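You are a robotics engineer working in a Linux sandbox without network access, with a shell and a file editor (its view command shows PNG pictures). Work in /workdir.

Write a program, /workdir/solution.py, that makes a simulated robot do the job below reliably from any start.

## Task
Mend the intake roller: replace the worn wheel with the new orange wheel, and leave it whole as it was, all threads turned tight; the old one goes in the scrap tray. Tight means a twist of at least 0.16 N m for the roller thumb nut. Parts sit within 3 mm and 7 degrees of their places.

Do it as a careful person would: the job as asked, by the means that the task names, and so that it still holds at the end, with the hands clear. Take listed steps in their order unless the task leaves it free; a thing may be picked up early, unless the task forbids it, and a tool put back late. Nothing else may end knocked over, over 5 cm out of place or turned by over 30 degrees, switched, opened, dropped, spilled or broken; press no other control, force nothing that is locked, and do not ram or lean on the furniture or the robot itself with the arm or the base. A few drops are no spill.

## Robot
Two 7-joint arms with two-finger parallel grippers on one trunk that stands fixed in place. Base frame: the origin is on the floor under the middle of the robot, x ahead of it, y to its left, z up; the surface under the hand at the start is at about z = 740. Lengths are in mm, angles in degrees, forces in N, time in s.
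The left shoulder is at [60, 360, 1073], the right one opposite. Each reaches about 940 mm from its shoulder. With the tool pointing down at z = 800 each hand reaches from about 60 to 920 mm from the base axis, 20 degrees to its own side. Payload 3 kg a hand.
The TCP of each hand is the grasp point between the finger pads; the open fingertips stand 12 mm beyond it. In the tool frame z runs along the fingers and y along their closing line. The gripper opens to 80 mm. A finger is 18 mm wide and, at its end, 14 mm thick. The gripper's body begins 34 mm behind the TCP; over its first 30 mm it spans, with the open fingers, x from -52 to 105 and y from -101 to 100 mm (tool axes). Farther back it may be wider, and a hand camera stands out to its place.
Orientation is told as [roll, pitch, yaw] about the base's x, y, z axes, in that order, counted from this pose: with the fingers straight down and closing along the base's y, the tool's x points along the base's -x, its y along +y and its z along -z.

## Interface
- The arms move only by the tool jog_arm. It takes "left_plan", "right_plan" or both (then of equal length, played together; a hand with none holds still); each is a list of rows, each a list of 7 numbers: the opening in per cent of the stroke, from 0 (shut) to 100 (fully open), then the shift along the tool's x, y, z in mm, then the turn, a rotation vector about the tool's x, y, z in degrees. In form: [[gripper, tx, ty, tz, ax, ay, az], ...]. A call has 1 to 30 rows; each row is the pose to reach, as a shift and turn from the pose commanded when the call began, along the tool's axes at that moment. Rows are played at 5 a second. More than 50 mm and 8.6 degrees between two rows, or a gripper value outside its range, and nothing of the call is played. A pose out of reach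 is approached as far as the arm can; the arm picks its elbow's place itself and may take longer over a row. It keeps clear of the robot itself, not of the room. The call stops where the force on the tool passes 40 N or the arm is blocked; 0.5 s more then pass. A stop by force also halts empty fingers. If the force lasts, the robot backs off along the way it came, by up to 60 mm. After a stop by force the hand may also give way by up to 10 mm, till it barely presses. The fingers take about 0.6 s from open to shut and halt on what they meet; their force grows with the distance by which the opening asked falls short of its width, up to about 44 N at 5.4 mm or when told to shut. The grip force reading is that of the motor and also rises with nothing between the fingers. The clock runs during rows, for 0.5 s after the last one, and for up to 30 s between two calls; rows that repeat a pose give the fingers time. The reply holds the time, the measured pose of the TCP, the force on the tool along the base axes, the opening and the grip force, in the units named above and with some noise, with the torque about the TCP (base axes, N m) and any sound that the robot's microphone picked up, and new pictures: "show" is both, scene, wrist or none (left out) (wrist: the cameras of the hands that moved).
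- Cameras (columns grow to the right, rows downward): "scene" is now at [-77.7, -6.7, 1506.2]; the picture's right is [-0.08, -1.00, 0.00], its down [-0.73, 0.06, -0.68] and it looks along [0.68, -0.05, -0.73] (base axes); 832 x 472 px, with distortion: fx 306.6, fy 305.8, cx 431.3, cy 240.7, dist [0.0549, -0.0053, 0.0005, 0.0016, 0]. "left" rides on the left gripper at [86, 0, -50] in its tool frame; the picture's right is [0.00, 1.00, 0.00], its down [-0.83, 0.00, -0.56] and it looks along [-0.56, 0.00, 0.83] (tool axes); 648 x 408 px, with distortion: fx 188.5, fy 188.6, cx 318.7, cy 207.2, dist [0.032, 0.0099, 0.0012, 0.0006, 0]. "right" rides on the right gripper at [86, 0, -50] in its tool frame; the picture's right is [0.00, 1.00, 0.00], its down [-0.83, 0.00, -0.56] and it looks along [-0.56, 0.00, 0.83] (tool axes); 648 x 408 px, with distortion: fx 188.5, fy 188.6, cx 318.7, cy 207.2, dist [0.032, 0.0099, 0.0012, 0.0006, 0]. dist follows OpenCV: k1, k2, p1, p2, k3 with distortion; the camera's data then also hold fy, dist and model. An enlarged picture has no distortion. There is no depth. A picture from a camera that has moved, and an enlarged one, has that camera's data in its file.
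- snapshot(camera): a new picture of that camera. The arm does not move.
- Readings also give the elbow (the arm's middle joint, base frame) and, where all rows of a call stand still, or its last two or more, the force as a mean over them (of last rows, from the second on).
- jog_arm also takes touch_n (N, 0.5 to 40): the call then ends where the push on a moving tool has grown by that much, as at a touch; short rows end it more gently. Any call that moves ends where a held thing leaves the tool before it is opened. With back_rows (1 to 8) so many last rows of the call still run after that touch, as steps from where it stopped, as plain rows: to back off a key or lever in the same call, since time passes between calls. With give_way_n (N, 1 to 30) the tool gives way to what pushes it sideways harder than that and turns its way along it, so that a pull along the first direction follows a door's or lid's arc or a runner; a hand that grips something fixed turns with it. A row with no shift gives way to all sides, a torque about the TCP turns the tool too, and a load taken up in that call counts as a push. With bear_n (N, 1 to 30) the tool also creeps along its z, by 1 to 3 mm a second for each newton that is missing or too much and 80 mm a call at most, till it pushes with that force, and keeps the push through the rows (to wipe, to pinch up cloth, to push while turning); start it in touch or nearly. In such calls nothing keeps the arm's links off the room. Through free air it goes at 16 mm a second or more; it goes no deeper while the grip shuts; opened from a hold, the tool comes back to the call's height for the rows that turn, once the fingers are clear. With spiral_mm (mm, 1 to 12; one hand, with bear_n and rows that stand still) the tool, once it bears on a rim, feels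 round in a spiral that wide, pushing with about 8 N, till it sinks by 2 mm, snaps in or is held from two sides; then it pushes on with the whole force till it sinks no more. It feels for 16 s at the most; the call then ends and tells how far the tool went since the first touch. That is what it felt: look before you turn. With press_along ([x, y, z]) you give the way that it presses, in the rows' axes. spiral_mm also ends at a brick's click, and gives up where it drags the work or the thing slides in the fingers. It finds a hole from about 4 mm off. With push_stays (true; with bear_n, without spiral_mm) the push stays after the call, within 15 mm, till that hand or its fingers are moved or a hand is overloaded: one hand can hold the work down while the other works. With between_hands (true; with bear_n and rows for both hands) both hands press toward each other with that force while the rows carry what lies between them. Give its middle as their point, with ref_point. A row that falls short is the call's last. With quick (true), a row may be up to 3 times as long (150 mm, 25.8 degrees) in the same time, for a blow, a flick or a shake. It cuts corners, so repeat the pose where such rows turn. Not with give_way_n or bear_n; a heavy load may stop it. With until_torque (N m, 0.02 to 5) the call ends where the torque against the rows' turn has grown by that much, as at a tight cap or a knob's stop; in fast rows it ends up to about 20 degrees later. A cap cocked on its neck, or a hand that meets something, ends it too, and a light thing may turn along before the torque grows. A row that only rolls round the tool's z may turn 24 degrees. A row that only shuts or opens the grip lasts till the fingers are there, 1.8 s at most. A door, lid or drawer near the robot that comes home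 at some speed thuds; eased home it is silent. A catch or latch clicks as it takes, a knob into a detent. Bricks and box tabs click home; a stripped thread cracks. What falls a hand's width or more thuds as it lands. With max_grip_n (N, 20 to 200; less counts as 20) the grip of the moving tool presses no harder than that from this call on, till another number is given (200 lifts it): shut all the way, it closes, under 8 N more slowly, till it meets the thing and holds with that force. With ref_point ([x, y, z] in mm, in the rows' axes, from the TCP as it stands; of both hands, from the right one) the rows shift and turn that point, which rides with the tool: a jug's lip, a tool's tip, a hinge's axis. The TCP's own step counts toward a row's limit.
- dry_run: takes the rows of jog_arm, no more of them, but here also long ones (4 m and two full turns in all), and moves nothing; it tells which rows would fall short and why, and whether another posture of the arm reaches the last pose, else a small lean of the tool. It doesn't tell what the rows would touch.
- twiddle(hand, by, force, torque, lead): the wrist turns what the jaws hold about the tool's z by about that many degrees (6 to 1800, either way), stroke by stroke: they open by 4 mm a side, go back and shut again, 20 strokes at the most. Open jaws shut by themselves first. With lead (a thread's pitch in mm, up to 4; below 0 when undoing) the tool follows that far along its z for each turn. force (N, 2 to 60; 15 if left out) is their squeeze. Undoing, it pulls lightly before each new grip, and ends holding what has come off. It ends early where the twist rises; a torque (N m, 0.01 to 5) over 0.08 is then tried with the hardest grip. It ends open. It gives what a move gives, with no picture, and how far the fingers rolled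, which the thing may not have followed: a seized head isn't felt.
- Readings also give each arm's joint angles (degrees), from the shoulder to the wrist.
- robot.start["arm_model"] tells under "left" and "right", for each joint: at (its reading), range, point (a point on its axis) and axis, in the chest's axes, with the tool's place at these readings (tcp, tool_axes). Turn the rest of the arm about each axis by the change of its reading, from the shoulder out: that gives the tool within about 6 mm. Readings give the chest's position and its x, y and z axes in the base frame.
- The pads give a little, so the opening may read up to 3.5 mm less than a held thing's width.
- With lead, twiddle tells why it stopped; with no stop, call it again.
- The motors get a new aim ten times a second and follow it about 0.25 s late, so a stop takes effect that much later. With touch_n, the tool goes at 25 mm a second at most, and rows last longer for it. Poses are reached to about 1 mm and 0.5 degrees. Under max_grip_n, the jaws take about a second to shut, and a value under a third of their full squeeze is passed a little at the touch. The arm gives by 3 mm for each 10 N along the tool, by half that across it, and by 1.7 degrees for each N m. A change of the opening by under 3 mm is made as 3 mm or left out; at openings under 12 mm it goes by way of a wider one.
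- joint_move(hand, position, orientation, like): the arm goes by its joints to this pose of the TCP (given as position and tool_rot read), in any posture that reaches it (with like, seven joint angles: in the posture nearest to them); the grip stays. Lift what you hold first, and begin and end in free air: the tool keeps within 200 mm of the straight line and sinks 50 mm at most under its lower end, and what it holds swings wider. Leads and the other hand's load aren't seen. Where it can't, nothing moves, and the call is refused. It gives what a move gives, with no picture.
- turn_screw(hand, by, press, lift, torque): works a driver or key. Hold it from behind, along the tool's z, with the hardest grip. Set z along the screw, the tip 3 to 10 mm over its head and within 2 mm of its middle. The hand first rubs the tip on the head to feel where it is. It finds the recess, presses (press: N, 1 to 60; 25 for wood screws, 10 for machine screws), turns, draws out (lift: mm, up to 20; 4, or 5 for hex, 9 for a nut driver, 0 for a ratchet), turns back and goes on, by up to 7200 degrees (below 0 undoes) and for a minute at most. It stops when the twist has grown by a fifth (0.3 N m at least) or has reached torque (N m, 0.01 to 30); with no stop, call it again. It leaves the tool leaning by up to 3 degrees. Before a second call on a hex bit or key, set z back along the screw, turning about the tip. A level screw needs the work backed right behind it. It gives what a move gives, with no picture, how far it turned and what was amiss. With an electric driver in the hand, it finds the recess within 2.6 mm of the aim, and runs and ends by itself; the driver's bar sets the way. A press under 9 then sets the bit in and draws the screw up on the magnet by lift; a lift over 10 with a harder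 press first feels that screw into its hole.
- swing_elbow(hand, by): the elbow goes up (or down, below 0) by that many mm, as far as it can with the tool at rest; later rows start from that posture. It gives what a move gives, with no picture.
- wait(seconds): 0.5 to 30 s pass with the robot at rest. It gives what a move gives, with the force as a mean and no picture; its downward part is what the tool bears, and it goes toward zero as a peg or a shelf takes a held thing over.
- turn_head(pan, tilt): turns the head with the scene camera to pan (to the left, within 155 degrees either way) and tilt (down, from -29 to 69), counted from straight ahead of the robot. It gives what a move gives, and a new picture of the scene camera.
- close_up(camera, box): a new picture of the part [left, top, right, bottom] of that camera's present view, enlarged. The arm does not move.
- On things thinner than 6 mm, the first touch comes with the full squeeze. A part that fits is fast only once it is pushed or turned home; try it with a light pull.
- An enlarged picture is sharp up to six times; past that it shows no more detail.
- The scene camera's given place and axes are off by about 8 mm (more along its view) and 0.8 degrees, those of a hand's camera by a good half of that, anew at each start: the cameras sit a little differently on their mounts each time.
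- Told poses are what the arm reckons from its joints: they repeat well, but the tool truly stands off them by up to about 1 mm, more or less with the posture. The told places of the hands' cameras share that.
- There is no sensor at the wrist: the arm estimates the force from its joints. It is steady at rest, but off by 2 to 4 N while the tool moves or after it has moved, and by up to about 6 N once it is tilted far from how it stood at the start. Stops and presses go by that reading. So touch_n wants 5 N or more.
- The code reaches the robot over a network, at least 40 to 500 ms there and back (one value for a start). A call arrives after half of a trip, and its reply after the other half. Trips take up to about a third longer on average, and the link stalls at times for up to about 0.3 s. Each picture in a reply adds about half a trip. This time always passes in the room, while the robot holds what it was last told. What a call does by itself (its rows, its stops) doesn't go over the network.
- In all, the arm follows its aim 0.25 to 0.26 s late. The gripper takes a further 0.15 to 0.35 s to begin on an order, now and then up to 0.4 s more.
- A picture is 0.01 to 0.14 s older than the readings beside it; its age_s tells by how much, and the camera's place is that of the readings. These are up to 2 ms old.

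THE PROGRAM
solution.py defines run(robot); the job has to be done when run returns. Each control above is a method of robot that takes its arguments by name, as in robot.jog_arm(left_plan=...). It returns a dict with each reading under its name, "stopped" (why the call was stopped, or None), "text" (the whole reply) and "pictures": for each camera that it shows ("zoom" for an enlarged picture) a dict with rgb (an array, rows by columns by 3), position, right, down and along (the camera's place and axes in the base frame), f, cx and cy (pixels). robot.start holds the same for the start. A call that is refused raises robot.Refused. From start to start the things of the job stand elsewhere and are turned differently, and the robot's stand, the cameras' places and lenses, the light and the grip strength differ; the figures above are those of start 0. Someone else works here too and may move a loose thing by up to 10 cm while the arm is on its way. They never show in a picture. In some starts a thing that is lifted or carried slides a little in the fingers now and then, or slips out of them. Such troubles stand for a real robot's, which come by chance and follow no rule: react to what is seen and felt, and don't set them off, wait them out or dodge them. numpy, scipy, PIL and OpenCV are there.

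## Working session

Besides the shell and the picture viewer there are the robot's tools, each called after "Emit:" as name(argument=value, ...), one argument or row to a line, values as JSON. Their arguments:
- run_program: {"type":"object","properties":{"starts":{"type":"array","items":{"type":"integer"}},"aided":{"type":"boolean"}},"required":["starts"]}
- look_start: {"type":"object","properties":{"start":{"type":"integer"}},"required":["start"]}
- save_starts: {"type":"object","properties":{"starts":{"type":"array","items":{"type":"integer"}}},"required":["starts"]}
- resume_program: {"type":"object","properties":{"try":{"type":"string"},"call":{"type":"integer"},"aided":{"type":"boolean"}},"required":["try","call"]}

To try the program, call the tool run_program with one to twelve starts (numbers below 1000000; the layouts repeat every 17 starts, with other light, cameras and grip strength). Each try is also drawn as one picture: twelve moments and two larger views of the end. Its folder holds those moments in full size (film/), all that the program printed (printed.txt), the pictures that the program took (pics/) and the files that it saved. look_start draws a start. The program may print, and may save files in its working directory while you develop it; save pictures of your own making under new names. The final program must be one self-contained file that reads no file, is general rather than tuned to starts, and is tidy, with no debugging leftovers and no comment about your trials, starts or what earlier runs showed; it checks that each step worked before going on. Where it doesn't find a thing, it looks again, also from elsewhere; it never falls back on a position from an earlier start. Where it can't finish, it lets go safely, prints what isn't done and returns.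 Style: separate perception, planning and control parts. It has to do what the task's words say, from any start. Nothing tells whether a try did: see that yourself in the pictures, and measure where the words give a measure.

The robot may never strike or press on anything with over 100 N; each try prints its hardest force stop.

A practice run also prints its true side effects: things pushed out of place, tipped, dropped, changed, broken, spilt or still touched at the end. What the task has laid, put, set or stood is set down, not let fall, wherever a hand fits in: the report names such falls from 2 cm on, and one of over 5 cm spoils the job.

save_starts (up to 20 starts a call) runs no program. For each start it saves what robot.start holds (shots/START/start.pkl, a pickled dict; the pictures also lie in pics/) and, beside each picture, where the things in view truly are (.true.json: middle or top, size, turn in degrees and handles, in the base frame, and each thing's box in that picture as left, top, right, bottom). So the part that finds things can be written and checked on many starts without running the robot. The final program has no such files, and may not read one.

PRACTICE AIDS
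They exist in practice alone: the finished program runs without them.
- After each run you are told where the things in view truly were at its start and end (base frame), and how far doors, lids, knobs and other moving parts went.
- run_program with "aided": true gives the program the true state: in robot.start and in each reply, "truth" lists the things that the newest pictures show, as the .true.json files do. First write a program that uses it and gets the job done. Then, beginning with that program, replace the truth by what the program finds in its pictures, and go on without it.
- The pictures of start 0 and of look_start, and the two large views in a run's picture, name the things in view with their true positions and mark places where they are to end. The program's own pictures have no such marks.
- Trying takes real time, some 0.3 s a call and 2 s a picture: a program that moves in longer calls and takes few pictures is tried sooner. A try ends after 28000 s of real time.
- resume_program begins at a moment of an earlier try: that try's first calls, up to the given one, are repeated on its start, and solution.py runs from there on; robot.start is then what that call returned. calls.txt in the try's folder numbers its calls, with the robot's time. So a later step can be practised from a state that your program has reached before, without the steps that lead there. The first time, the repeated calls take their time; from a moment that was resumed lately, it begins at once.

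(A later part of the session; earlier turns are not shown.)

Emit:
run_program(
  starts=[134,135,136,137,138,139,140,141,142,143,144,145],
)

```text
start 134: the program ran to its end; ended at 692 s after 433 calls; force stops 0; side effects: none; picture: runs/043_start134/film.png
truly, at the start (base frame, mm): roller pulley middle [505.0, 70.0, 787.0], turned -90.0 degrees; green wheel middle [505.0, 70.0, 826.0], turned -90.0 degrees; roller spacer middle [505.0, 70.0, 845.0], turned -90.0 degrees; orange wheel middle [523.0, -63.0, 746.0], turned -145.0 degrees; roller spacer middle [505.0, 70.0, 882.0], turned -90.0 degrees; green wheel middle [505.0, 70.0, 901.0], turned -90.0 degrees; roller spacer middle [505.0, 70.0, 920.0], turned -90.0 degrees; roller bearing middle [505.0, 70.0, 937.0], turned -90.0 degrees; roller thumb nut middle [505.0, 70.0, 950.0], turned -90.0 degrees; worn wheel middle [505.0, 70.0, 864.0], turned -90.0 degrees; rol scrap top [447.0, 203.0, 744.0], turned -83.0 degrees; fuse pack middle [505.0, 375.0, 749.0], turned -4.0 degrees; green spares carton right back ear middle [533.0, 457.0, 741.0], turned to 0.0 degrees (shut 90.0, open 0.0); green spares carton right lid wing middle [614.0, 467.0, 741.0], turned to 0.0 degrees (shut 90.0, open 0.0); green spares carton right side middle [450.0, 457.0, 741.0], turned to 0.0 degrees (shut 90.0, open 0.0); shim tin middle [395.0, 375.0, 749.0], turned -102.0 degrees
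truly, at the end (base frame, mm): roller bearing middle [505.0, 70.0, 774.0], turned -90.0 degrees; roller pulley middle [505.0, 70.0, 787.0], turned -90.0 degrees; roller spacer middle [505.0, 70.0, 807.0], turned -90.0 degrees; green wheel middle [505.0, 70.0, 826.0], turned -90.0 degrees; orange wheel middle [505.0, 70.0, 863.0], turned -90.0 degrees; green wheel middle [505.0, 70.0, 901.0], turned 150.0 degrees; roller spacer middle [505.0, 70.0, 920.0], turned -30.0 degrees; roller bearing middle [505.0, 70.0, 937.0], turned -31.0 degrees; roller thumb nut middle [505.0, 70.0, 950.0], turned 125.0 degrees; worn wheel middle [448.0, 204.0, 750.0], turned 60.0 degrees; rol scrap top [447.0, 203.0, 744.0], turned -83.0 degrees; scrap tray middle [447.0, 203.0, 754.0], turned -83.0 degrees; shim tin middle [395.0, 375.0, 749.0], turned -102.0 degrees; fuse pack middle [505.0, 375.0, 749.0], turned -4.0 degrees; green spares carton right side middle [450.0, 457.0, 741.0], turned to 0.0 degrees (shut 90.0, open 0.0); green spares carton right back ear middle [533.0, 457.0, 741.0], turned to 0.0 degrees (shut 90.0, open 0.0)
truly, parts that move: green spares carton right back ear turns from 90 (shut) to 0 (open) degrees: 0 at the start, 0 to 0 on the way, 0 at the end; green spares carton right lid wing turns from 90 (shut) to 0 (open) degrees: 0 at the start, 0 to 0 on the way, 0 at the end; green spares carton right side turns from 90 (shut) to 0 (open) degrees: 0 at the start, 0 to 0 on the way, 0 at the end; green spares carton right front ear turns from 90 (shut) to 0 (open) degrees: -0 at the start, -0 to -0 on the way, -0 at the end
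The roller is mended and the worn wheel is in the scrap tray.

start 135: the program ran to its end; ended at 695 s after 446 calls; force stops 0; side effects: none; picture: runs/043_start135/film.png
truly, at the start (base frame, mm): roller pulley middle [605.0, -30.0, 787.0], turned -90.0 degrees; green wheel middle [605.0, -30.0, 826.0], turned -90.0 degrees; roller spacer middle [605.0, -30.0, 845.0], turned -90.0 degrees; orange wheel middle [699.0, -69.0, 746.0], turned 175.0 degrees; roller spacer middle [605.0, -30.0, 882.0], turned -90.0 degrees; green wheel middle [605.0, -30.0, 901.0], turned -90.0 degrees; roller spacer middle [605.0, -30.0, 920.0], turned -90.0 degrees; roller bearing middle [605.0, -30.0, 937.0], turned -90.0 degrees; roller thumb nut middle [605.0, -30.0, 950.0], turned -90.0 degrees; worn wheel middle [605.0, -30.0, 864.0], turned -90.0 degrees; rol scrap top [650.0, 168.0, 744.0], turned -110.0 degrees; shim tin middle [495.0, 275.0, 749.0], turned -102.0 degrees; fuse pack middle [605.0, 275.0, 749.0], turned -4.0 degrees; green spares carton right front ear middle [465.0, 357.0, 741.0], turned to -0.0 degrees (shut 90.0, open 0.0); green spares carton right side middle [550.0, 357.0, 741.0], turned to 0.0 degrees (shut 90.0, open 0.0); scrap tray middle [650.0, 168.0, 754.0], turned -110.0 degrees
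truly, at the end (base frame, mm): roller pulley middle [605.0, -30.0, 787.0], turned -90.0 degrees; green wheel middle [605.0, -30.0, 826.0], turned -90.0 degrees; roller spacer middle [605.0, -30.0, 845.0], turned -90.0 degrees; orange wheel middle [605.0, -30.0, 863.0], turned 150.0 degrees; roller spacer middle [605.0, -30.0, 882.0], turned -91.0 degrees; green wheel middle [605.0, -30.0, 901.0], turned -90.0 degrees; roller spacer middle [605.0, -30.0, 920.0], turned -90.0 degrees; roller bearing middle [605.0, -30.0, 937.0], turned -89.0 degrees; roller thumb nut middle [605.0, -30.0, 950.0], turned 61.0 degrees; worn wheel middle [651.0, 170.0, 750.0], turned -28.0 degrees; rol scrap top [652.0, 171.0, 744.0], turned -110.0 degrees; scrap tray middle [652.0, 171.0, 754.0], turned -110.0 degrees; fuse pack middle [605.0, 275.0, 749.0], turned -4.0 degrees; shim tin middle [495.0, 275.0, 749.0], turned -102.0 degrees; green spares carton right back ear middle [633.0, 357.0, 741.0], turned to 0.0 degrees (shut 90.0, open 0.0); green spares carton right lid wing middle [714.0, 367.0, 741.0], turned to 0.0 degrees (shut 90.0, open 0.0)
truly, parts that move: green spares carton right front ear turns from 90 (shut) to 0 (open) degrees: -0 at the start, -0 to -0 on the way, -0 at the end; green spares carton right side turns from 90 (shut) to 0 (open) degrees: 0 at the start, 0 to 0 on the way, 0 at the end; green spares carton right back ear turns from 90 (shut) to 0 (open) degrees: 0 at the start, 0 to 0 on the way, 0 at the end; green spares carton right lid wing turns from 90 (shut) to 0 (open) degrees: 0 at the start, 0 to 0 on the way, 0 at the end
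The roller is mended and the worn wheel is in the scrap tray.

start 136: the program ran to its end; ended at 727 s after 479 calls; force stops 0; side effects: none; picture: runs/043_start136/film.png
truly, at the start (base frame, mm): roller pulley middle [505.0, -30.0, 787.0], turned -90.0 degrees; green wheel middle [505.0, -30.0, 826.0], turned -90.0 degrees; orange wheel middle [581.0, -73.0, 746.0], turned -171.0 degrees; roller spacer middle [505.0, -30.0, 882.0], turned -90.0 degrees; green wheel middle [505.0, -30.0, 901.0], turned -90.0 degrees; roller spacer middle [505.0, -30.0, 920.0], turned -90.0 degrees; roller bearing middle [505.0, -30.0, 937.0], turned -90.0 degrees; roller thumb nut middle [505.0, -30.0, 950.0], turned -90.0 degrees; worn wheel middle [505.0, -30.0, 864.0], turned -90.0 degrees; rol scrap top [583.0, 95.0, 744.0], turned -88.0 degrees; relay middle [559.0, -360.0, 765.0], turned 0.0 degrees; orange breaker middle [503.0, -360.0, 764.0], turned 0.0 degrees; orange breaker middle [463.0, -360.0, 764.0], turned 0.0 degrees; scrap tray middle [583.0, 95.0, 754.0], turned -88.0 degrees; fuse pack middle [505.0, 275.0, 749.0], turned -4.0 degrees; green breaker middle [423.0, -360.0, 764.0], turned 0.0 degrees
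truly, at the end (base frame, mm): roller pulley middle [505.0, -30.0, 787.0], turned -90.0 degrees; green wheel middle [505.0, -30.0, 826.0], turned -90.0 degrees; orange wheel middle [505.0, -30.0, 863.0], turned 150.0 degrees; roller spacer middle [505.0, -30.0, 882.0], turned -150.0 degrees; green wheel middle [505.0, -30.0, 901.0], turned 150.0 degrees; roller spacer middle [505.0, -30.0, 920.0], turned -90.0 degrees; roller bearing middle [505.0, -30.0, 937.0], turned -89.0 degrees; roller thumb nut middle [505.0, -30.0, 950.0], turned 147.0 degrees; worn wheel middle [584.0, 96.0, 750.0], turned -42.0 degrees; rol scrap top [585.0, 92.0, 744.0], turned -88.0 degrees; scrap tray middle [585.0, 92.0, 754.0], turned -88.0 degrees; fuse pack middle [505.0, 275.0, 749.0], turned -4.0 degrees; roller leaflet middle [837.0, -11.0, 873.0], turned -79.0 degrees; shim tin middle [395.0, 275.0, 749.0], turned -102.0 degrees; green spares carton right back ear middle [533.0, 357.0, 741.0], turned to 0.0 degrees (shut 90.0, open 0.0); green spares carton right lid wing middle [614.0, 367.0, 741.0], turned to 0.0 degrees (shut 90.0, open 0.0)
truly, parts that move: green spares carton right side turns from 90 (shut) to 0 (open) degrees: 0 at the start, 0 to 0 on the way, 0 at the end; green spares carton right front ear turns from 90 (shut) to 0 (open) degrees: -0 at the start, -0 to -0 on the way, -0 at the end; green spares carton right back ear turns from 90 (shut) to 0 (open) degrees: 0 at the start, 0 to 0 on the way, 0 at the end; green spares carton right lid wing turns from 90 (shut) to 0 (open) degrees: 0 at the start, 0 to 0 on the way, 0 at the end
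The roller is mended and the worn wheel is in the scrap tray.

start 137: the program ran to its end; ended at 744 s after 415 calls; force stops 0; side effects: none; picture: runs/043_start137/film.png
truly, at the start (base frame, mm): roller pulley middle [505.0, 70.0, 787.0], turned -90.0 degrees; green wheel middle [505.0, 70.0, 826.0], turned -90.0 degrees; orange wheel middle [582.0, -66.0, 746.0], turned -29.0 degrees; green wheel middle [505.0, 70.0, 901.0], turned -90.0 degrees; roller spacer middle [505.0, 70.0, 920.0], turned -90.0 degrees; roller bearing middle [505.0, 70.0, 937.0], turned -90.0 degrees; roller thumb nut middle [505.0, 70.0, 950.0], turned -90.0 degrees; worn wheel middle [505.0, 70.0, 864.0], turned -90.0 degrees; rol scrap top [486.0, 200.0, 744.0], turned -65.0 degrees; roller leaflet middle [780.0, 31.0, 873.0], turned -98.0 degrees; relay middle [559.0, -260.0, 765.0], turned 0.0 degrees; orange breaker middle [503.0, -260.0, 764.0], turned 0.0 degrees; fuse pack middle [505.0, 375.0, 749.0], turned -4.0 degrees; orange breaker middle [463.0, -260.0, 764.0], turned 0.0 degrees; shim tin middle [395.0, 375.0, 749.0], turned -102.0 degrees
truly, at the end (base frame, mm): roller pulley middle [505.0, 70.0, 787.0], turned -90.0 degrees; green wheel middle [505.0, 70.0, 826.0], turned -90.0 degrees; orange wheel middle [505.0, 70.0, 863.0], turned 30.0 degrees; green wheel middle [505.0, 70.0, 901.0], turned -91.0 degrees; roller spacer middle [505.0, 70.0, 920.0], turned -150.0 degrees; roller bearing middle [505.0, 70.0, 937.0], turned -151.0 degrees; roller thumb nut middle [505.0, 70.0, 950.0], turned 148.0 degrees; worn wheel middle [487.0, 199.0, 750.0], turned 109.0 degrees; rol scrap top [485.0, 198.0, 744.0], turned -65.0 degrees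; scrap tray middle [485.0, 198.0, 754.0], turned -65.0 degrees; fuse pack middle [505.0, 375.0, 749.0], turned -4.0 degrees; shim tin middle [395.0, 375.0, 749.0], turned -102.0 degrees; green spares carton right side middle [450.0, 457.0, 741.0], turned to 0.0 degrees (shut 90.0, open 0.0); green spares carton right back ear middle [533.0, 457.0, 741.0], turned to 0.0 degrees (shut 90.0, open 0.0); roller leaflet middle [780.0, 31.0, 873.0], turned -98.0 degrees; green spares carton right front ear middle [365.0, 457.0, 741.0], turned to -0.0 degrees (shut 90.0, open 0.0)
truly, parts that move: green spares carton right side turns from 90 (shut) to 0 (open) degrees: 0 at the start, 0 to 0 on the way, 0 at the end; green spares carton right back ear turns from 90 (shut) to 0 (open) degrees: 0 at the start, 0 to 0 on the way, 0 at the end; green spares carton right front ear turns from 90 (shut) to 0 (open) degrees: -0 at the start, -0 to -0 on the way, -0 at the end
The roller is mended and the worn wheel is in the scrap tray.

start 138: the program ran to its end; ended at 642 s after 435 calls; force stops 0; side effects: none; picture: runs/043_start138/film.png
truly, at the start (base frame, mm): roller pulley middle [705.0, -230.0, 787.0], turned -90.0 degrees; green wheel middle [705.0, -230.0, 826.0], turned -90.0 degrees; orange wheel middle [597.0, -240.0, 746.0], turned -46.0 degrees; roller spacer middle [705.0, -230.0, 882.0], turned -90.0 degrees; green wheel middle [705.0, -230.0, 901.0], turned -90.0 degrees; roller spacer middle [705.0, -230.0, 920.0], turned -90.0 degrees; roller bearing middle [705.0, -230.0, 937.0], turned -90.0 degrees; roller thumb nut middle [705.0, -230.0, 950.0], turned -90.0 degrees; worn wheel middle [705.0, -230.0, 864.0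], turned -90.0 degrees; rol scrap top [793.0, -280.0, 744.0], turned 92.0 degrees; shim tin middle [595.0, 75.0, 749.0], turned -102.0 degrees
truly, at the end (base frame, mm): roller pulley middle [705.0, -230.0, 787.0], turned -90.0 degrees; green wheel middle [705.0, -230.0, 826.0], turned -90.0 degrees; roller spacer middle [705.0, -230.0, 845.0], turned -90.0 degrees; orange wheel middle [705.0, -230.0, 863.0], turned -90.0 degrees; roller spacer middle [705.0, -230.0, 882.0], turned -30.0 degrees; green wheel middle [705.0, -230.0, 901.0], turned -90.0 degrees; roller spacer middle [705.0, -230.0, 920.0], turned -90.0 degrees; roller bearing middle [705.0, -230.0, 937.0], turned -90.0 degrees; roller thumb nut middle [705.0, -230.0, 950.0], turned 57.0 degrees; worn wheel middle [788.0, -281.0, 750.0], turned -40.0 degrees; rol scrap top [796.0, -279.0, 744.0], turned 92.0 degrees; roller leaflet middle [972.0, -256.0, 873.0], turned -89.0 degrees; scrap tray middle [796.0, -279.0, 754.0], turned 92.0 degrees; relay middle [759.0, -560.0, 765.0], turned 0.0 degrees; orange breaker middle [703.0, -560.0, 764.0], turned 0.0 degrees; orange breaker middle [663.0, -560.0, 764.0], turned 0.0 degrees
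truly, parts that move: green spares carton right side turns from 90 (shut) to 0 (open) degrees: 0 at the start, 0 to 0 on the way, 0 at the end; green spares carton right front ear turns from 90 (shut) to 0 (open) degrees: -0 at the start, -0 to -0 on the way, -0 at the end; green spares carton right back ear turns from 90 (shut) to 0 (open) degrees: 0 at the start, 0 to 0 on the way, 0 at the end; green spares carton right lid wing turns from 90 (shut) to 0 (open) degrees: 0 at the start, 0 to 0 on the way, 0 at the end; green spares carton wall top turns from 90 (shut) to 0 (open) degrees: -0 at the start, -0 to -0 on the way, -0 at the end
The roller is mended and the worn wheel is in the scrap tray.

start 139: the program ran to its end; ended at 671 s after 411 calls; force stops 0; side effects: none; picture: runs/043_start139/film.png
truly, at the start (base frame, mm): roller pulley middle [655.0, -130.0, 787.0], turned -90.0 degrees; green wheel middle [655.0, -130.0, 826.0], turned -90.0 degrees; orange wheel middle [679.0, -308.0, 746.0], turned -87.0 degrees; green wheel middle [655.0, -130.0, 901.0], turned -90.0 degrees; roller spacer middle [655.0, -130.0, 920.0], turned -90.0 degrees; roller bearing middle [655.0, -130.0, 937.0], turned -90.0 degrees; roller thumb nut middle [655.0, -130.0, 950.0], turned -90.0 degrees; worn wheel middle [655.0, -130.0, 864.0], turned -90.0 degrees; rol scrap top [626.0, 61.0, 744.0], turned -97.0 degrees
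truly, at the end (base frame, mm): roller pulley middle [655.0, -130.0, 787.0], turned -90.0 degrees; green wheel middle [655.0, -130.0, 826.0], turned -90.0 degrees; orange wheel middle [655.0, -130.0, 863.0], turned -89.0 degrees; roller spacer middle [655.0, -130.0, 882.0], turned -150.0 degrees; green wheel middle [655.0, -130.0, 901.0], turned -90.0 degrees; roller spacer middle [655.0, -130.0, 920.0], turned -90.0 degrees; roller bearing middle [655.0, -130.0, 937.0], turned -89.0 degrees; roller thumb nut middle [655.0, -130.0, 950.0], turned 179.0 degrees; worn wheel middle [626.0, 63.0, 750.0], turned -68.0 degrees; rol scrap top [628.0, 60.0, 744.0], turned -97.0 degrees; scrap tray middle [628.0, 60.0, 754.0], turned -97.0 degrees; fuse pack middle [655.0, 175.0, 749.0], turned -4.0 degrees; shim tin middle [545.0, 175.0, 749.0], turned -102.0 degrees; green spares carton right side middle [600.0, 257.0, 741.0], turned to 0.0 degrees (shut 90.0, open 0.0); green spares carton right back ear middle [683.0, 257.0, 741.0], turned to 0.0 degrees (shut 90.0, open 0.0); green spares carton right front ear middle [515.0, 257.0, 741.0], turned to -0.0 degrees (shut 90.0, open 0.0)
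truly, parts that move: green spares carton right front ear turns from 90 (shut) to 0 (open) degrees: -0 at the start, -0 to -0 on the way, -0 at the end; green spares carton right side turns from 90 (shut) to 0 (open) degrees: 0 at the start, 0 to 0 on the way, 0 at the end; green spares carton right back ear turns from 90 (shut) to 0 (open) degrees: 0 at the start, 0 to 0 on the way, 0 at the end; green spares carton right lid wing turns from 90 (shut) to 0 (open) degrees: 0 at the start, 0 to 0 on the way, 0 at the end
The roller is mended and the worn wheel is in the scrap tray.

start 140: the program ran to its end; ended at 596 s after 410 calls; force stops 0; side effects: none; picture: runs/043_start140/film.png
truly, at the start (base frame, mm): roller pulley middle [655.0, -80.0, 787.0], turned -90.0 degrees; green wheel middle [655.0, -80.0, 826.0], turned -90.0 degrees; roller spacer middle [655.0, -80.0, 845.0], turned -90.0 degrees; orange wheel middle [768.0, -131.0, 746.0], turned 113.0 degrees; roller spacer middle [655.0, -80.0, 882.0], turned -90.0 degrees; green wheel middle [655.0, -80.0, 901.0], turned -90.0 degrees; roller spacer middle [655.0, -80.0, 920.0], turned -90.0 degrees; roller bearing middle [655.0, -80.0, 937.0], turned -90.0 degrees; roller thumb nut middle [655.0, -80.0, 950.0], turned -90.0 degrees; worn wheel middle [655.0, -80.0, 864.0], turned -90.0 degrees; rol scrap top [715.0, 55.0, 744.0], turned -85.0 degrees; yellow breaker middle [533.0, -410.0, 764.0], turned 0.0 degrees; green breaker middle [573.0, -410.0, 764.0], turned 0.0 degrees; orange breaker middle [493.0, -410.0, 764.0], turned 0.0 degrees; orange breaker middle [613.0, -410.0, 764.0], turned 0.0 degrees; orange breaker middle [653.0, -410.0, 764.0], turned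 0.0 degrees
truly, at the end (base frame, mm): roller pulley middle [655.0, -80.0, 787.0], turned -90.0 degrees; green wheel middle [655.0, -80.0, 826.0], turned -90.0 degrees; roller spacer middle [655.0, -80.0, 845.0], turned -90.0 degrees; orange wheel middle [655.0, -80.0, 863.0], turned 150.0 degrees; roller spacer middle [655.0, -80.0, 882.0], turned -90.0 degrees; green wheel middle [655.0, -80.0, 901.0], turned -90.0 degrees; roller spacer middle [655.0, -80.0, 920.0], turned -89.0 degrees; roller bearing middle [655.0, -80.0, 937.0], turned -90.0 degrees; roller thumb nut middle [655.0, -80.0, 950.0], turned 119.0 degrees; worn wheel middle [714.0, 58.0, 750.0], turned -72.0 degrees; rol scrap top [717.0, 55.0, 744.0], turned -85.0 degrees; scrap tray middle [717.0, 55.0, 754.0], turned -85.0 degrees; fuse pack middle [655.0, 225.0, 749.0], turned -4.0 degrees; shim tin middle [545.0, 225.0, 749.0], turned -102.0 degrees; roller leaflet middle [966.0, -127.0, 873.0], turned -78.0 degrees; green spares carton right back ear middle [683.0, 307.0, 741.0], turned to 0.0 degrees (shut 90.0, open 0.0)
truly, parts that move: green spares carton right side turns from 90 (shut) to 0 (open) degrees: 0 at the start, 0 to 0 on the way, 0 at the end; green spares carton right front ear turns from 90 (shut) to 0 (open) degrees: -0 at the start, -0 to -0 on the way, -0 at the end; green spares carton right back ear turns from 90 (shut) to 0 (open) degrees: 0 at the start, 0 to 0 on the way, 0 at the end; green spares carton right lid wing turns from 90 (shut) to 0 (open) degrees: 0 at the start, 0 to 0 on the way, 0 at the end
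The roller is mended and the worn wheel is in the scrap tray.

start 141: the program ran to its end; ended at 619 s after 410 calls; force stops 0; side effects: none; picture: runs/043_start141/film.png
truly, at the start (base frame, mm): roller pulley middle [555.0, -80.0, 787.0], turned -90.0 degrees; green wheel middle [555.0, -80.0, 826.0], turned -90.0 degrees; orange wheel middle [519.0, -229.0, 746.0], turned -177.0 degrees; roller spacer middle [555.0, -80.0, 882.0], turned -90.0 degrees; green wheel middle [555.0, -80.0, 901.0], turned -90.0 degrees; roller spacer middle [555.0, -80.0, 920.0], turned -90.0 degrees; roller bearing middle [555.0, -80.0, 937.0], turned -90.0 degrees; roller thumb nut middle [555.0, -80.0, 950.0], turned -90.0 degrees; worn wheel middle [555.0, -80.0, 864.0], turned -90.0 degrees; rol scrap top [673.0, -29.0, 744.0], turned -17.0 degrees; orange breaker middle [513.0, -410.0, 764.0], turned 0.0 degrees; green breaker middle [473.0, -410.0, 764.0], turned 0.0 degrees; orange breaker middle [553.0, -410.0, 764.0], turned 0.0 degrees; yellow breaker middle [433.0, -410.0, 764.0], turned 0.0 degrees
truly, at the end (base frame, mm): roller pulley middle [555.0, -80.0, 787.0], turned -90.0 degrees; green wheel middle [555.0, -80.0, 826.0], turned -90.0 degrees; orange wheel middle [555.0, -80.0, 863.0], turned 150.0 degrees; roller spacer middle [555.0, -80.0, 882.0], turned -150.0 degrees; green wheel middle [555.0, -80.0, 901.0], turned -90.0 degrees; roller spacer middle [555.0, -80.0, 920.0], turned -90.0 degrees; roller bearing middle [555.0, -80.0, 937.0], turned -89.0 degrees; roller thumb nut middle [555.0, -80.0, 950.0], turned -8.0 degrees; worn wheel middle [675.0, -31.0, 750.0], turned 90.0 degrees; rol scrap top [673.0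, -28.0, 744.0], turned -17.0 degrees; scrap tray middle [673.0, -28.0, 754.0], turned -17.0 degrees; roller leaflet middle [903.0, -40.0, 873.0], turned -96.0 degrees; fuse pack middle [555.0, 225.0, 749.0], turned -4.0 degrees; shim tin middle [445.0, 225.0, 749.0], turned -102.0 degrees; green spares carton right lid wing middle [664.0, 317.0, 741.0], turned to 0.0 degrees (shut 90.0, open 0.0); green spares carton right back ear middle [583.0, 307.0, 741.0], turned to 0.0 degrees (shut 90.0, open 0.0)
truly, parts that move: green spares carton right side turns from 90 (shut) to 0 (open) degrees: 0 at the start, 0 to 0 on the way, 0 at the end; green spares carton right front ear turns from 90 (shut) to 0 (open) degrees: -0 at the start, -0 to -0 on the way, -0 at the end; green spares carton right back ear turns from 90 (shut) to 0 (open) degrees: 0 at the start, 0 to 0 on the way, 0 at the end; green spares carton right lid wing turns from 90 (shut) to 0 (open) degrees: 0 at the start, 0 to 0 on the way, 0 at the end
The roller is mended and the worn wheel is in the scrap tray.

start 142: the program ran to its end; ended at 765 s after 452 calls; force stops 0; side effects: none; picture: runs/043_start142/film.png
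truly, at the start (base frame, mm): roller pulley middle [605.0, -230.0, 787.0], turned -90.0 degrees; green wheel middle [605.0, -230.0, 826.0], turned -90.0 degrees; roller spacer middle [605.0, -230.0, 845.0], turned -90.0 degrees; orange wheel middle [515.0, -289.0, 746.0], turned -83.0 degrees; roller spacer middle [605.0, -230.0, 882.0], turned -90.0 degrees; green wheel middle [605.0, -230.0, 901.0], turned -90.0 degrees; roller spacer middle [605.0, -230.0, 920.0], turned -90.0 degrees; roller bearing middle [605.0, -230.0, 937.0], turned -90.0 degrees; roller thumb nut middle [605.0, -230.0, 950.0], turned -90.0 degrees; worn wheel middle [605.0, -230.0, 864.0], turned -90.0 degrees; rol scrap top [573.0, -86.0, 744.0], turned -56.0 degrees; yellow breaker middle [483.0, -560.0, 764.0], turned 0.0 degrees; orange breaker middle [443.0, -560.0, 764.0], turned 0.0 degrees; green breaker middle [523.0, -560.0, 764.0], turned 0.0 degrees; orange breaker middle [563.0, -560.0, 764.0], turned 0.0 degrees; orange breaker middle [603.0, -560.0, 764.0], turned 0.0 degrees
truly, at the end (base frame, mm): roller pulley middle [605.0, -230.0, 787.0], turned -90.0 degrees; green wheel middle [605.0, -230.0, 826.0], turned -90.0 degrees; roller spacer middle [605.0, -230.0, 845.0], turned -90.0 degrees; orange wheel middle [605.0, -230.0, 863.0], turned -90.0 degrees; roller spacer middle [605.0, -230.0, 882.0], turned -150.0 degrees; green wheel middle [605.0, -230.0, 901.0], turned -90.0 degrees; roller spacer middle [605.0, -230.0, 920.0], turned -90.0 degrees; roller bearing middle [605.0, -230.0, 937.0], turned -91.0 degrees; roller thumb nut middle [605.0, -230.0, 950.0], turned 27.0 degrees; worn wheel middle [572.0, -85.0, 750.0], turned -128.0 degrees; rol scrap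 top [573.0, -88.0, 744.0], turned -56.0 degrees; scrap tray middle [573.0, -88.0, 754.0], turned -56.0 degrees; fuse pack middle [605.0, 75.0, 749.0], turned -4.0 degrees; shim tin middle [495.0, 75.0, 749.0], turned -102.0 degrees; green spares carton right side middle [550.0, 157.0, 741.0], turned to 0.0 degrees (shut 90.0, open 0.0); green spares carton right back ear middle [633.0, 157.0, 741.0], turned to 0.0 degrees (shut 90.0, open 0.0)
truly, parts that move: green spares carton right front ear turns from 90 (shut) to 0 (open) degrees: -0 at the start, -0 to -0 on the way, -0 at the end; green spares carton right side turns from 90 (shut) to 0 (open) degrees: 0 at the start, 0 to 0 on the way, 0 at the end; green spares carton right back ear turns from 90 (shut) to 0 (open) degrees: 0 at the start, 0 to 0 on the way, 0 at the end
The roller is mended and the worn wheel is in the scrap tray.

start 143: the program ran to its end; ended at 568 s after 401 calls; force stops 0; side effects: none; picture: runs/043_start143/film.png
truly, at the start (base frame, mm): roller pulley middle [655.0, -80.0, 787.0], turned -90.0 degrees; green wheel middle [655.0, -80.0, 826.0], turned -90.0 degrees; roller spacer middle [655.0, -80.0, 845.0], turned -90.0 degrees; orange wheel middle [651.0, -338.0, 746.0], turned 96.0 degrees; roller spacer middle [655.0, -80.0, 882.0], turned -90.0 degrees; green wheel middle [655.0, -80.0, 901.0], turned -90.0 degrees; roller spacer middle [655.0, -80.0, 920.0], turned -90.0 degrees; roller bearing middle [655.0, -80.0, 937.0], turned -90.0 degrees; roller thumb nut middle [655.0, -80.0, 950.0], turned -90.0 degrees; worn wheel middle [655.0, -80.0, 864.0], turned -90.0 degrees; rol scrap top [773.0, -157.0, 744.0], turned 174.0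 degrees; orange breaker middle [493.0, -410.0, 764.0], turned 0.0 degrees
truly, at the end (base frame, mm): roller pulley middle [655.0, -80.0, 787.0], turned -90.0 degrees; green wheel middle [655.0, -80.0, 826.0], turned -90.0 degrees; roller spacer middle [655.0, -80.0, 845.0], turned -90.0 degrees; orange wheel middle [655.0, -80.0, 863.0], turned 150.0 degrees; roller spacer middle [655.0, -80.0, 882.0], turned -90.0 degrees; green wheel middle [655.0, -80.0, 901.0], turned -90.0 degrees; roller spacer middle [655.0, -80.0, 920.0], turned -91.0 degrees; roller bearing middle [655.0, -80.0, 937.0], turned -90.0 degrees; roller thumb nut middle [655.0, -80.0, 950.0], turned 139.0 degrees; worn wheel middle [770.0, -157.0, 750.0], turned 8.0 degrees; rol scrap top [776.0, -155.0, 744.0], turned 173.0 degrees; scrap tray middle [776.0, -155.0, 754.0], turned 173.0 degrees; roller leaflet middle [972.0, -35.0, 873.0], turned -83.0 degrees; relay middle [709.0, -410.0, 765.0], turned 0.0 degrees; orange breaker middle [653.0, -410.0, 764.0], turned 0.0 degrees; orange breaker middle [613.0, -410.0, 764.0], turned 0.0 degrees
truly, parts that move: green spares carton right side turns from 90 (shut) to 0 (open) degrees: 0 at the start, 0 to 0 on the way, 0 at the end; green spares carton right front ear turns from 90 (shut) to 0 (open) degrees: -0 at the start, -0 to -0 on the way, -0 at the end; green spares carton right back ear turns from 90 (shut) to 0 (open) degrees: 0 at the start, 0 to 0 on the way, 0 at the end
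The roller is mended and the worn wheel is in the scrap tray.

start 144: the program ran to its end; ended at 791 s after 440 calls; force stops 0; side effects: none; picture: runs/043_start144/film.png
truly, at the start (base frame, mm): roller pulley middle [705.0, -130.0, 787.0], turned -90.0 degrees; roller spacer middle [705.0, -130.0, 807.0], turned -90.0 degrees; green wheel middle [705.0, -130.0, 826.0], turned -90.0 degrees; roller spacer middle [705.0, -130.0, 845.0], turned -90.0 degrees; orange wheel middle [841.0, -120.0, 746.0], turned 159.0 degrees; roller spacer middle [705.0, -130.0, 882.0], turned -90.0 degrees; green wheel middle [705.0, -130.0, 901.0], turned -90.0 degrees; roller spacer middle [705.0, -130.0, 920.0], turned -90.0 degrees; roller bearing middle [705.0, -130.0, 937.0], turned -90.0 degrees; roller thumb nut middle [705.0, -130.0, 950.0], turned -90.0 degrees; worn wheel middle [705.0, -130.0, 864.0], turned -90.0 degrees; rol scrap top [645.0, 5.0, 744.0], turned -78.0 degrees; shim tin middle [595.0, 175.0, 749.0], turned -102.0 degrees; scrap tray middle [645.0, 5.0, 754.0], turned -78.0 degrees; green spares carton right front ear middle [565.0, 257.0, 741.0], turned to -0.0 degrees (shut 90.0, open 0.0)
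truly, at the end (base frame, mm): roller pulley middle [705.0, -130.0, 787.0], turned -90.0 degrees; roller spacer middle [705.0, -130.0, 807.0], turned -90.0 degrees; green wheel middle [705.0, -130.0, 826.0], turned -90.0 degrees; orange wheel middle [705.0, -130.0, 863.0], turned 150.0 degrees; roller spacer middle [705.0, -130.0, 882.0], turned -30.0 degrees; green wheel middle [705.0, -130.0, 901.0], turned -90.0 degrees; roller spacer middle [705.0, -130.0, 920.0], turned -90.0 degrees; roller bearing middle [705.0, -130.0, 937.0], turned -151.0 degrees; roller thumb nut middle [705.0, -130.0, 950.0], turned 84.0 degrees; worn wheel middle [644.0, 6.0, 750.0], turned -111.0 degrees; rol scrap top [646.0, 4.0, 744.0], turned -78.0 degrees; scrap tray middle [646.0, 4.0, 754.0], turned -78.0 degrees; shim tin middle [595.0, 175.0, 749.0], turned -102.0 degrees; fuse pack middle [705.0, 175.0, 749.0], turned -4.0 degrees; green spares carton right side middle [650.0, 257.0, 741.0], turned to 0.0 degrees (shut 90.0, open 0.0); green spares carton right front ear middle [565.0, 257.0, 741.0], turned to -0.0 degrees (shut 90.0, open 0.0)
truly, parts that move: green spares carton right front ear turns from 90 (shut) to 0 (open) degrees: -0 at the start, -0 to -0 on the way, -0 at the end; green spares carton right side turns from 90 (shut) to 0 (open) degrees: 0 at the start, 0 to 0 on the way, 0 at the end
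The roller is mended and the worn wheel is in the scrap tray.

start 145: the program ran to its end; ended at 790 s after 553 calls; force stops 0; side effects: none; picture: runs/043_start145/film.png
truly, at the start (base frame, mm): roller pulley middle [755.0, 20.0, 787.0], turned -90.0 degrees; green wheel middle [755.0, 20.0, 826.0], turned -90.0 degrees; roller spacer middle [755.0, 20.0, 845.0], turned -90.0 degrees; orange wheel middle [852.0, 40.0, 746.0], turned -89.0 degrees; roller spacer middle [755.0, 20.0, 882.0], turned -90.0 degrees; green wheel middle [755.0, 20.0, 901.0], turned -90.0 degrees; roller spacer middle [755.0, 20.0, 920.0], turned -90.0 degrees; roller bearing middle [755.0, 20.0, 937.0], turned -90.0 degrees; roller thumb nut middle [755.0, 20.0, 950.0], turned -90.0 degrees; worn wheel middle [755.0, 20.0, 864.0], turned -90.0 degrees; rol scrap top [775.0, 189.0, 744.0], turned -54.0 degrees; yellow breaker middle [633.0, -310.0, 764.0], turned 0.0 degrees; orange breaker middle [593.0, -310.0, 764.0], turned 0.0 degrees; green breaker middle [673.0, -310.0, 764.0], turned 0.0 degrees; orange breaker middle [713.0, -310.0, 764.0], turned 0.0 degrees; orange breaker middle [753.0, -310.0, 764.0], turned 0.0 degrees
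truly, at the end (base frame, mm): roller pulley middle [755.0, 20.0, 787.0], turned -90.0 degrees; green wheel middle [755.0, 20.0, 826.0], turned -90.0 degrees; roller spacer middle [755.0, 20.0, 845.0], turned -90.0 degrees; orange wheel middle [755.0, 20.0, 863.0], turned -90.0 degrees; roller spacer middle [755.0, 20.0, 882.0], turned -90.0 degrees; green wheel middle [755.0, 20.0, 901.0], turned -90.0 degrees; roller spacer middle [755.0, 20.0, 920.0], turned -90.0 degrees; roller bearing middle [755.0, 20.0, 937.0], turned -89.0 degrees; roller thumb nut middle [755.0, 20.0, 950.0], turned 123.0 degrees; worn wheel middle [776.0, 188.0, 750.0], turned -123.0 degrees; rol scrap top [776.0, 187.0, 744.0], turned -54.0 degrees; scrap tray middle [776.0, 187.0, 754.0], turned -54.0 degrees; fuse pack middle [755.0, 325.0, 749.0], turned -4.0 degrees; shim tin middle [645.0, 325.0, 749.0], turned -102.0 degrees; green spares carton right back ear middle [783.0, 407.0, 741.0], turned to 0.0 degrees (shut 90.0, open 0.0); green spares carton right side middle [700.0, 407.0, 741.0], turned to 0.0 degrees (shut 90.0, open 0.0)
truly, parts that move: green spares carton right front ear turns from 90 (shut) to 0 (open) degrees: -0 at the start, -0 to -0 on the way, -0 at the end; green spares carton right side turns from 90 (shut) to 0 (open) degrees: 0 at the start, 0 to 0 on the way, 0 at the end; green spares carton right back ear turns from 90 (shut) to 0 (open) degrees: 0 at the start, 0 to 0 on the way, 0 at the end; green spares carton right lid wing turns from 90 (shut) to 0 (open) degrees: 0 at the start, 0 to 0 on the way, 0 at the end; green spares carton lid flap turns from 90 (shut) to 0 (open) degrees: 0 at the start, 0 to 0 on the way, 0 at the end
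The roller is mended and the worn wheel is in the scrap tray.
```

```bash
cd /workdir && cmp solution.py dev/solution_043.py && echo same && wc -l solution.py && ls -d runs/043_start* && ls runs/043_start136 && for d in runs/043_start*; do echo "$d calls=$(wc -l < $d/calls.txt) printed=$(wc -l < $d/printed.txt)"; cat $d/printed.txt | head -5; done
```

```text
same
1879 solution.py
runs/043_start134
runs/043_start135
runs/043_start136
runs/043_start137
runs/043_start138
runs/043_start139
runs/043_start140
runs/043_start141
runs/043_start142
runs/043_start143
runs/043_start144
runs/043_start145
calls.txt
film
film.png
pics
printed.txt
solution.py
runs/043_start134 calls=433 printed=1
The roller is mended and the worn wheel is in the scrap tray.
runs/043_start135 calls=446 printed=1
The roller is mended and the worn wheel is in the scrap tray.
runs/043_start136 calls=479 printed=1
The roller is mended and the worn wheel is in the scrap tray.
runs/043_start137 calls=415 printed=1
The roller is mended and the worn wheel is in the scrap tray.
runs/043_start138 calls=435 printed=1
The roller is mended and the worn wheel is in the scrap tray.
runs/043_start139 calls=411 printed=1
The roller is mended and the worn wheel is in the scrap tray.
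runs/043_start140 calls=410 printed=1
The roller is mended and the worn wheel is in the scrap tray.
runs/043_start141 calls=410 printed=1
The roller is mended and the worn wheel is in the scrap tray.
runs/043_start142 calls=452 printed=1
The roller is mended and the worn wheel is in the scrap tray.
runs/043_start143 calls=401 printed=1
The roller is mended and the worn wheel is in the scrap tray.
runs/043_start144 calls=440 printed=1
The roller is mended and the worn wheel is in the scrap tray.
runs/043_start145 calls=553 printed=1
The roller is mended and the worn wheel is in the scrap tray.
```

View /workdir/runs/043_start145/film.png

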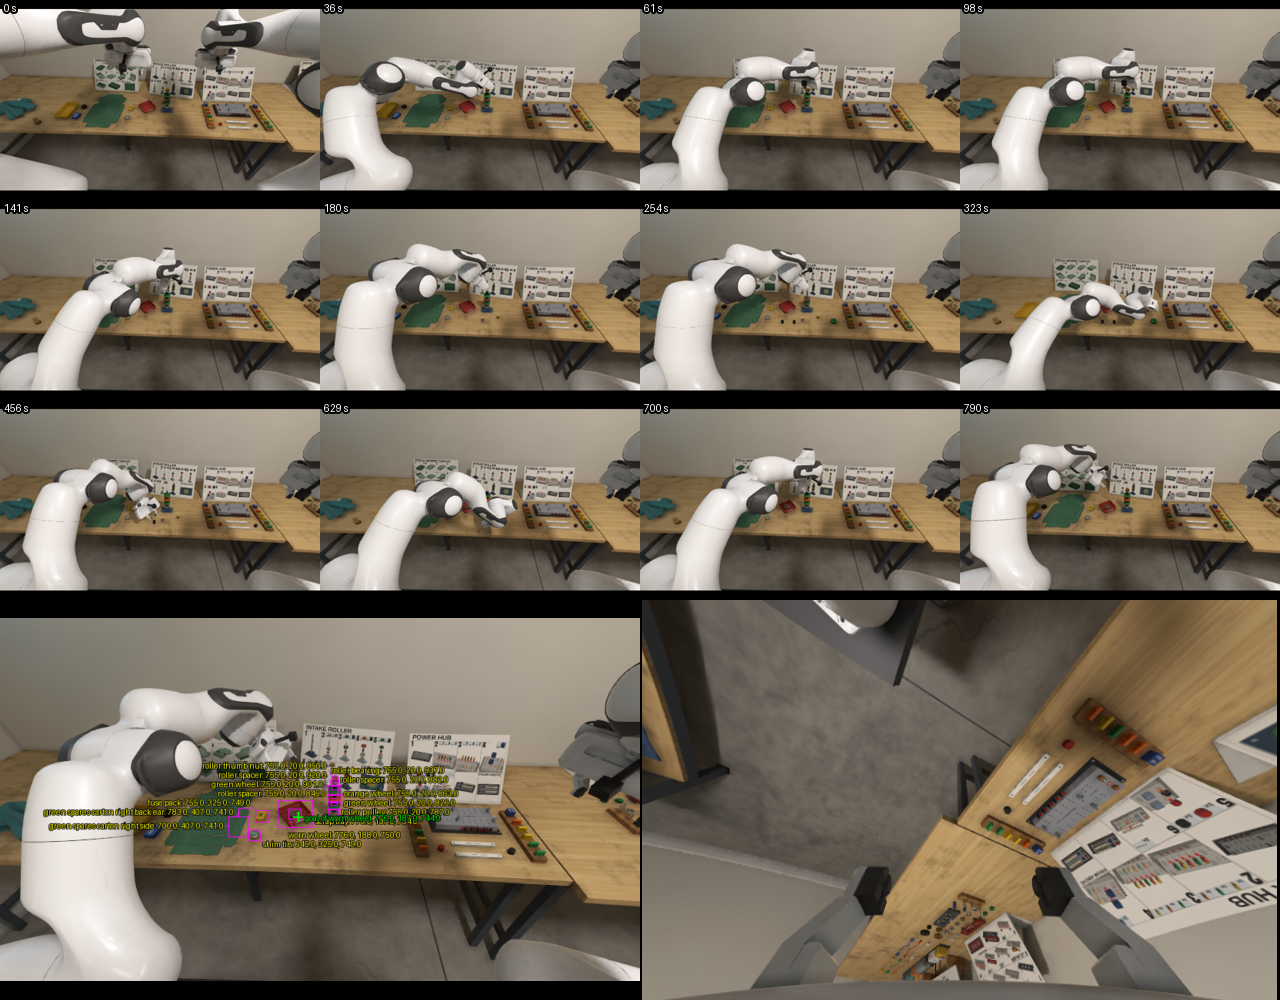

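```bash
cd /workdir && head -30 runs/043_start145/calls.txt | cut -c1-220; echo ...; for d in runs/043_start*; do echo "$d: $(grep -ciE 'left the|slip|thud|drop|lost' $d/calls.txt)"; done; for d in runs/043_start*; do echo "== $d"; awk '{print $0}' $d/calls.txt | grep -oE 'jog_arm|twiddle|joint_move|snapshot|close_up|turn_head|wait|dry_run|swing_elbow' | sort | uniq -c | tr '\n' ' '; echo; done
```

```text
1 3.7 s jog_arm
2 6.5 s jog_arm
3 7.5 s jog_arm
4 8.5 s jog_arm
5 8.6 s snapshot
6 8.8 s close_up
7 12.7 s jog_arm
8 13.7 s jog_arm
9 14.7 s jog_arm
10 14.8 s snapshot
11 14.9 s close_up
12 18.9 s jog_arm
13 19.8 s jog_arm
14 20.8 s jog_arm
15 20.9 s snapshot
16 21.1 s close_up
17 22.9 s jog_arm
18 23.9 s jog_arm
19 24.8 s jog_arm
20 24.9 s snapshot
21 25.1 s close_up
22 27.9 s jog_arm
23 28.0 s snapshot
24 28.2 s close_up
25 30.6 s jog_arm
26 30.7 s snapshot
27 30.9 s close_up
28 33.3 s jog_arm
29 33.4 s snapshot
30 33.6 s close_up
...
runs/043_start134: 0
runs/043_start135: 0
runs/043_start136: 0
runs/043_start137: 0
runs/043_start138: 0
runs/043_start139: 0
runs/043_start140: 0
runs/043_start141: 0
runs/043_start142: 0
runs/043_start143: 0
runs/043_start144: 0
runs/043_start145: 0
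== runs/043_start134
     52 close_up     354 jog_arm      27 snapshot 
== runs/043_start135
     49 close_up     370 jog_arm      27 snapshot 
== runs/043_start136
     69 close_up     378 jog_arm      32 snapshot 
== runs/043_start137
     52 close_up     337 jog_arm      26 snapshot 
== runs/043_start138
     60 close_up     348 jog_arm      27 snapshot 
== runs/043_start139
     52 close_up     332 jog_arm      27 snapshot 
== runs/043_start140
     60 close_up     322 jog_arm      28 snapshot 
== runs/043_start141
     50 close_up     335 jog_arm      25 snapshot 
== runs/043_start142
     56 close_up     368 jog_arm      28 snapshot 
== runs/043_start143
     51 close_up     325 jog_arm      25 snapshot 
== runs/043_start144
     55 close_up     356 jog_arm      29 snapshot 
== runs/043_start145
    126 close_up     381 jog_arm      46 snapshot 
```

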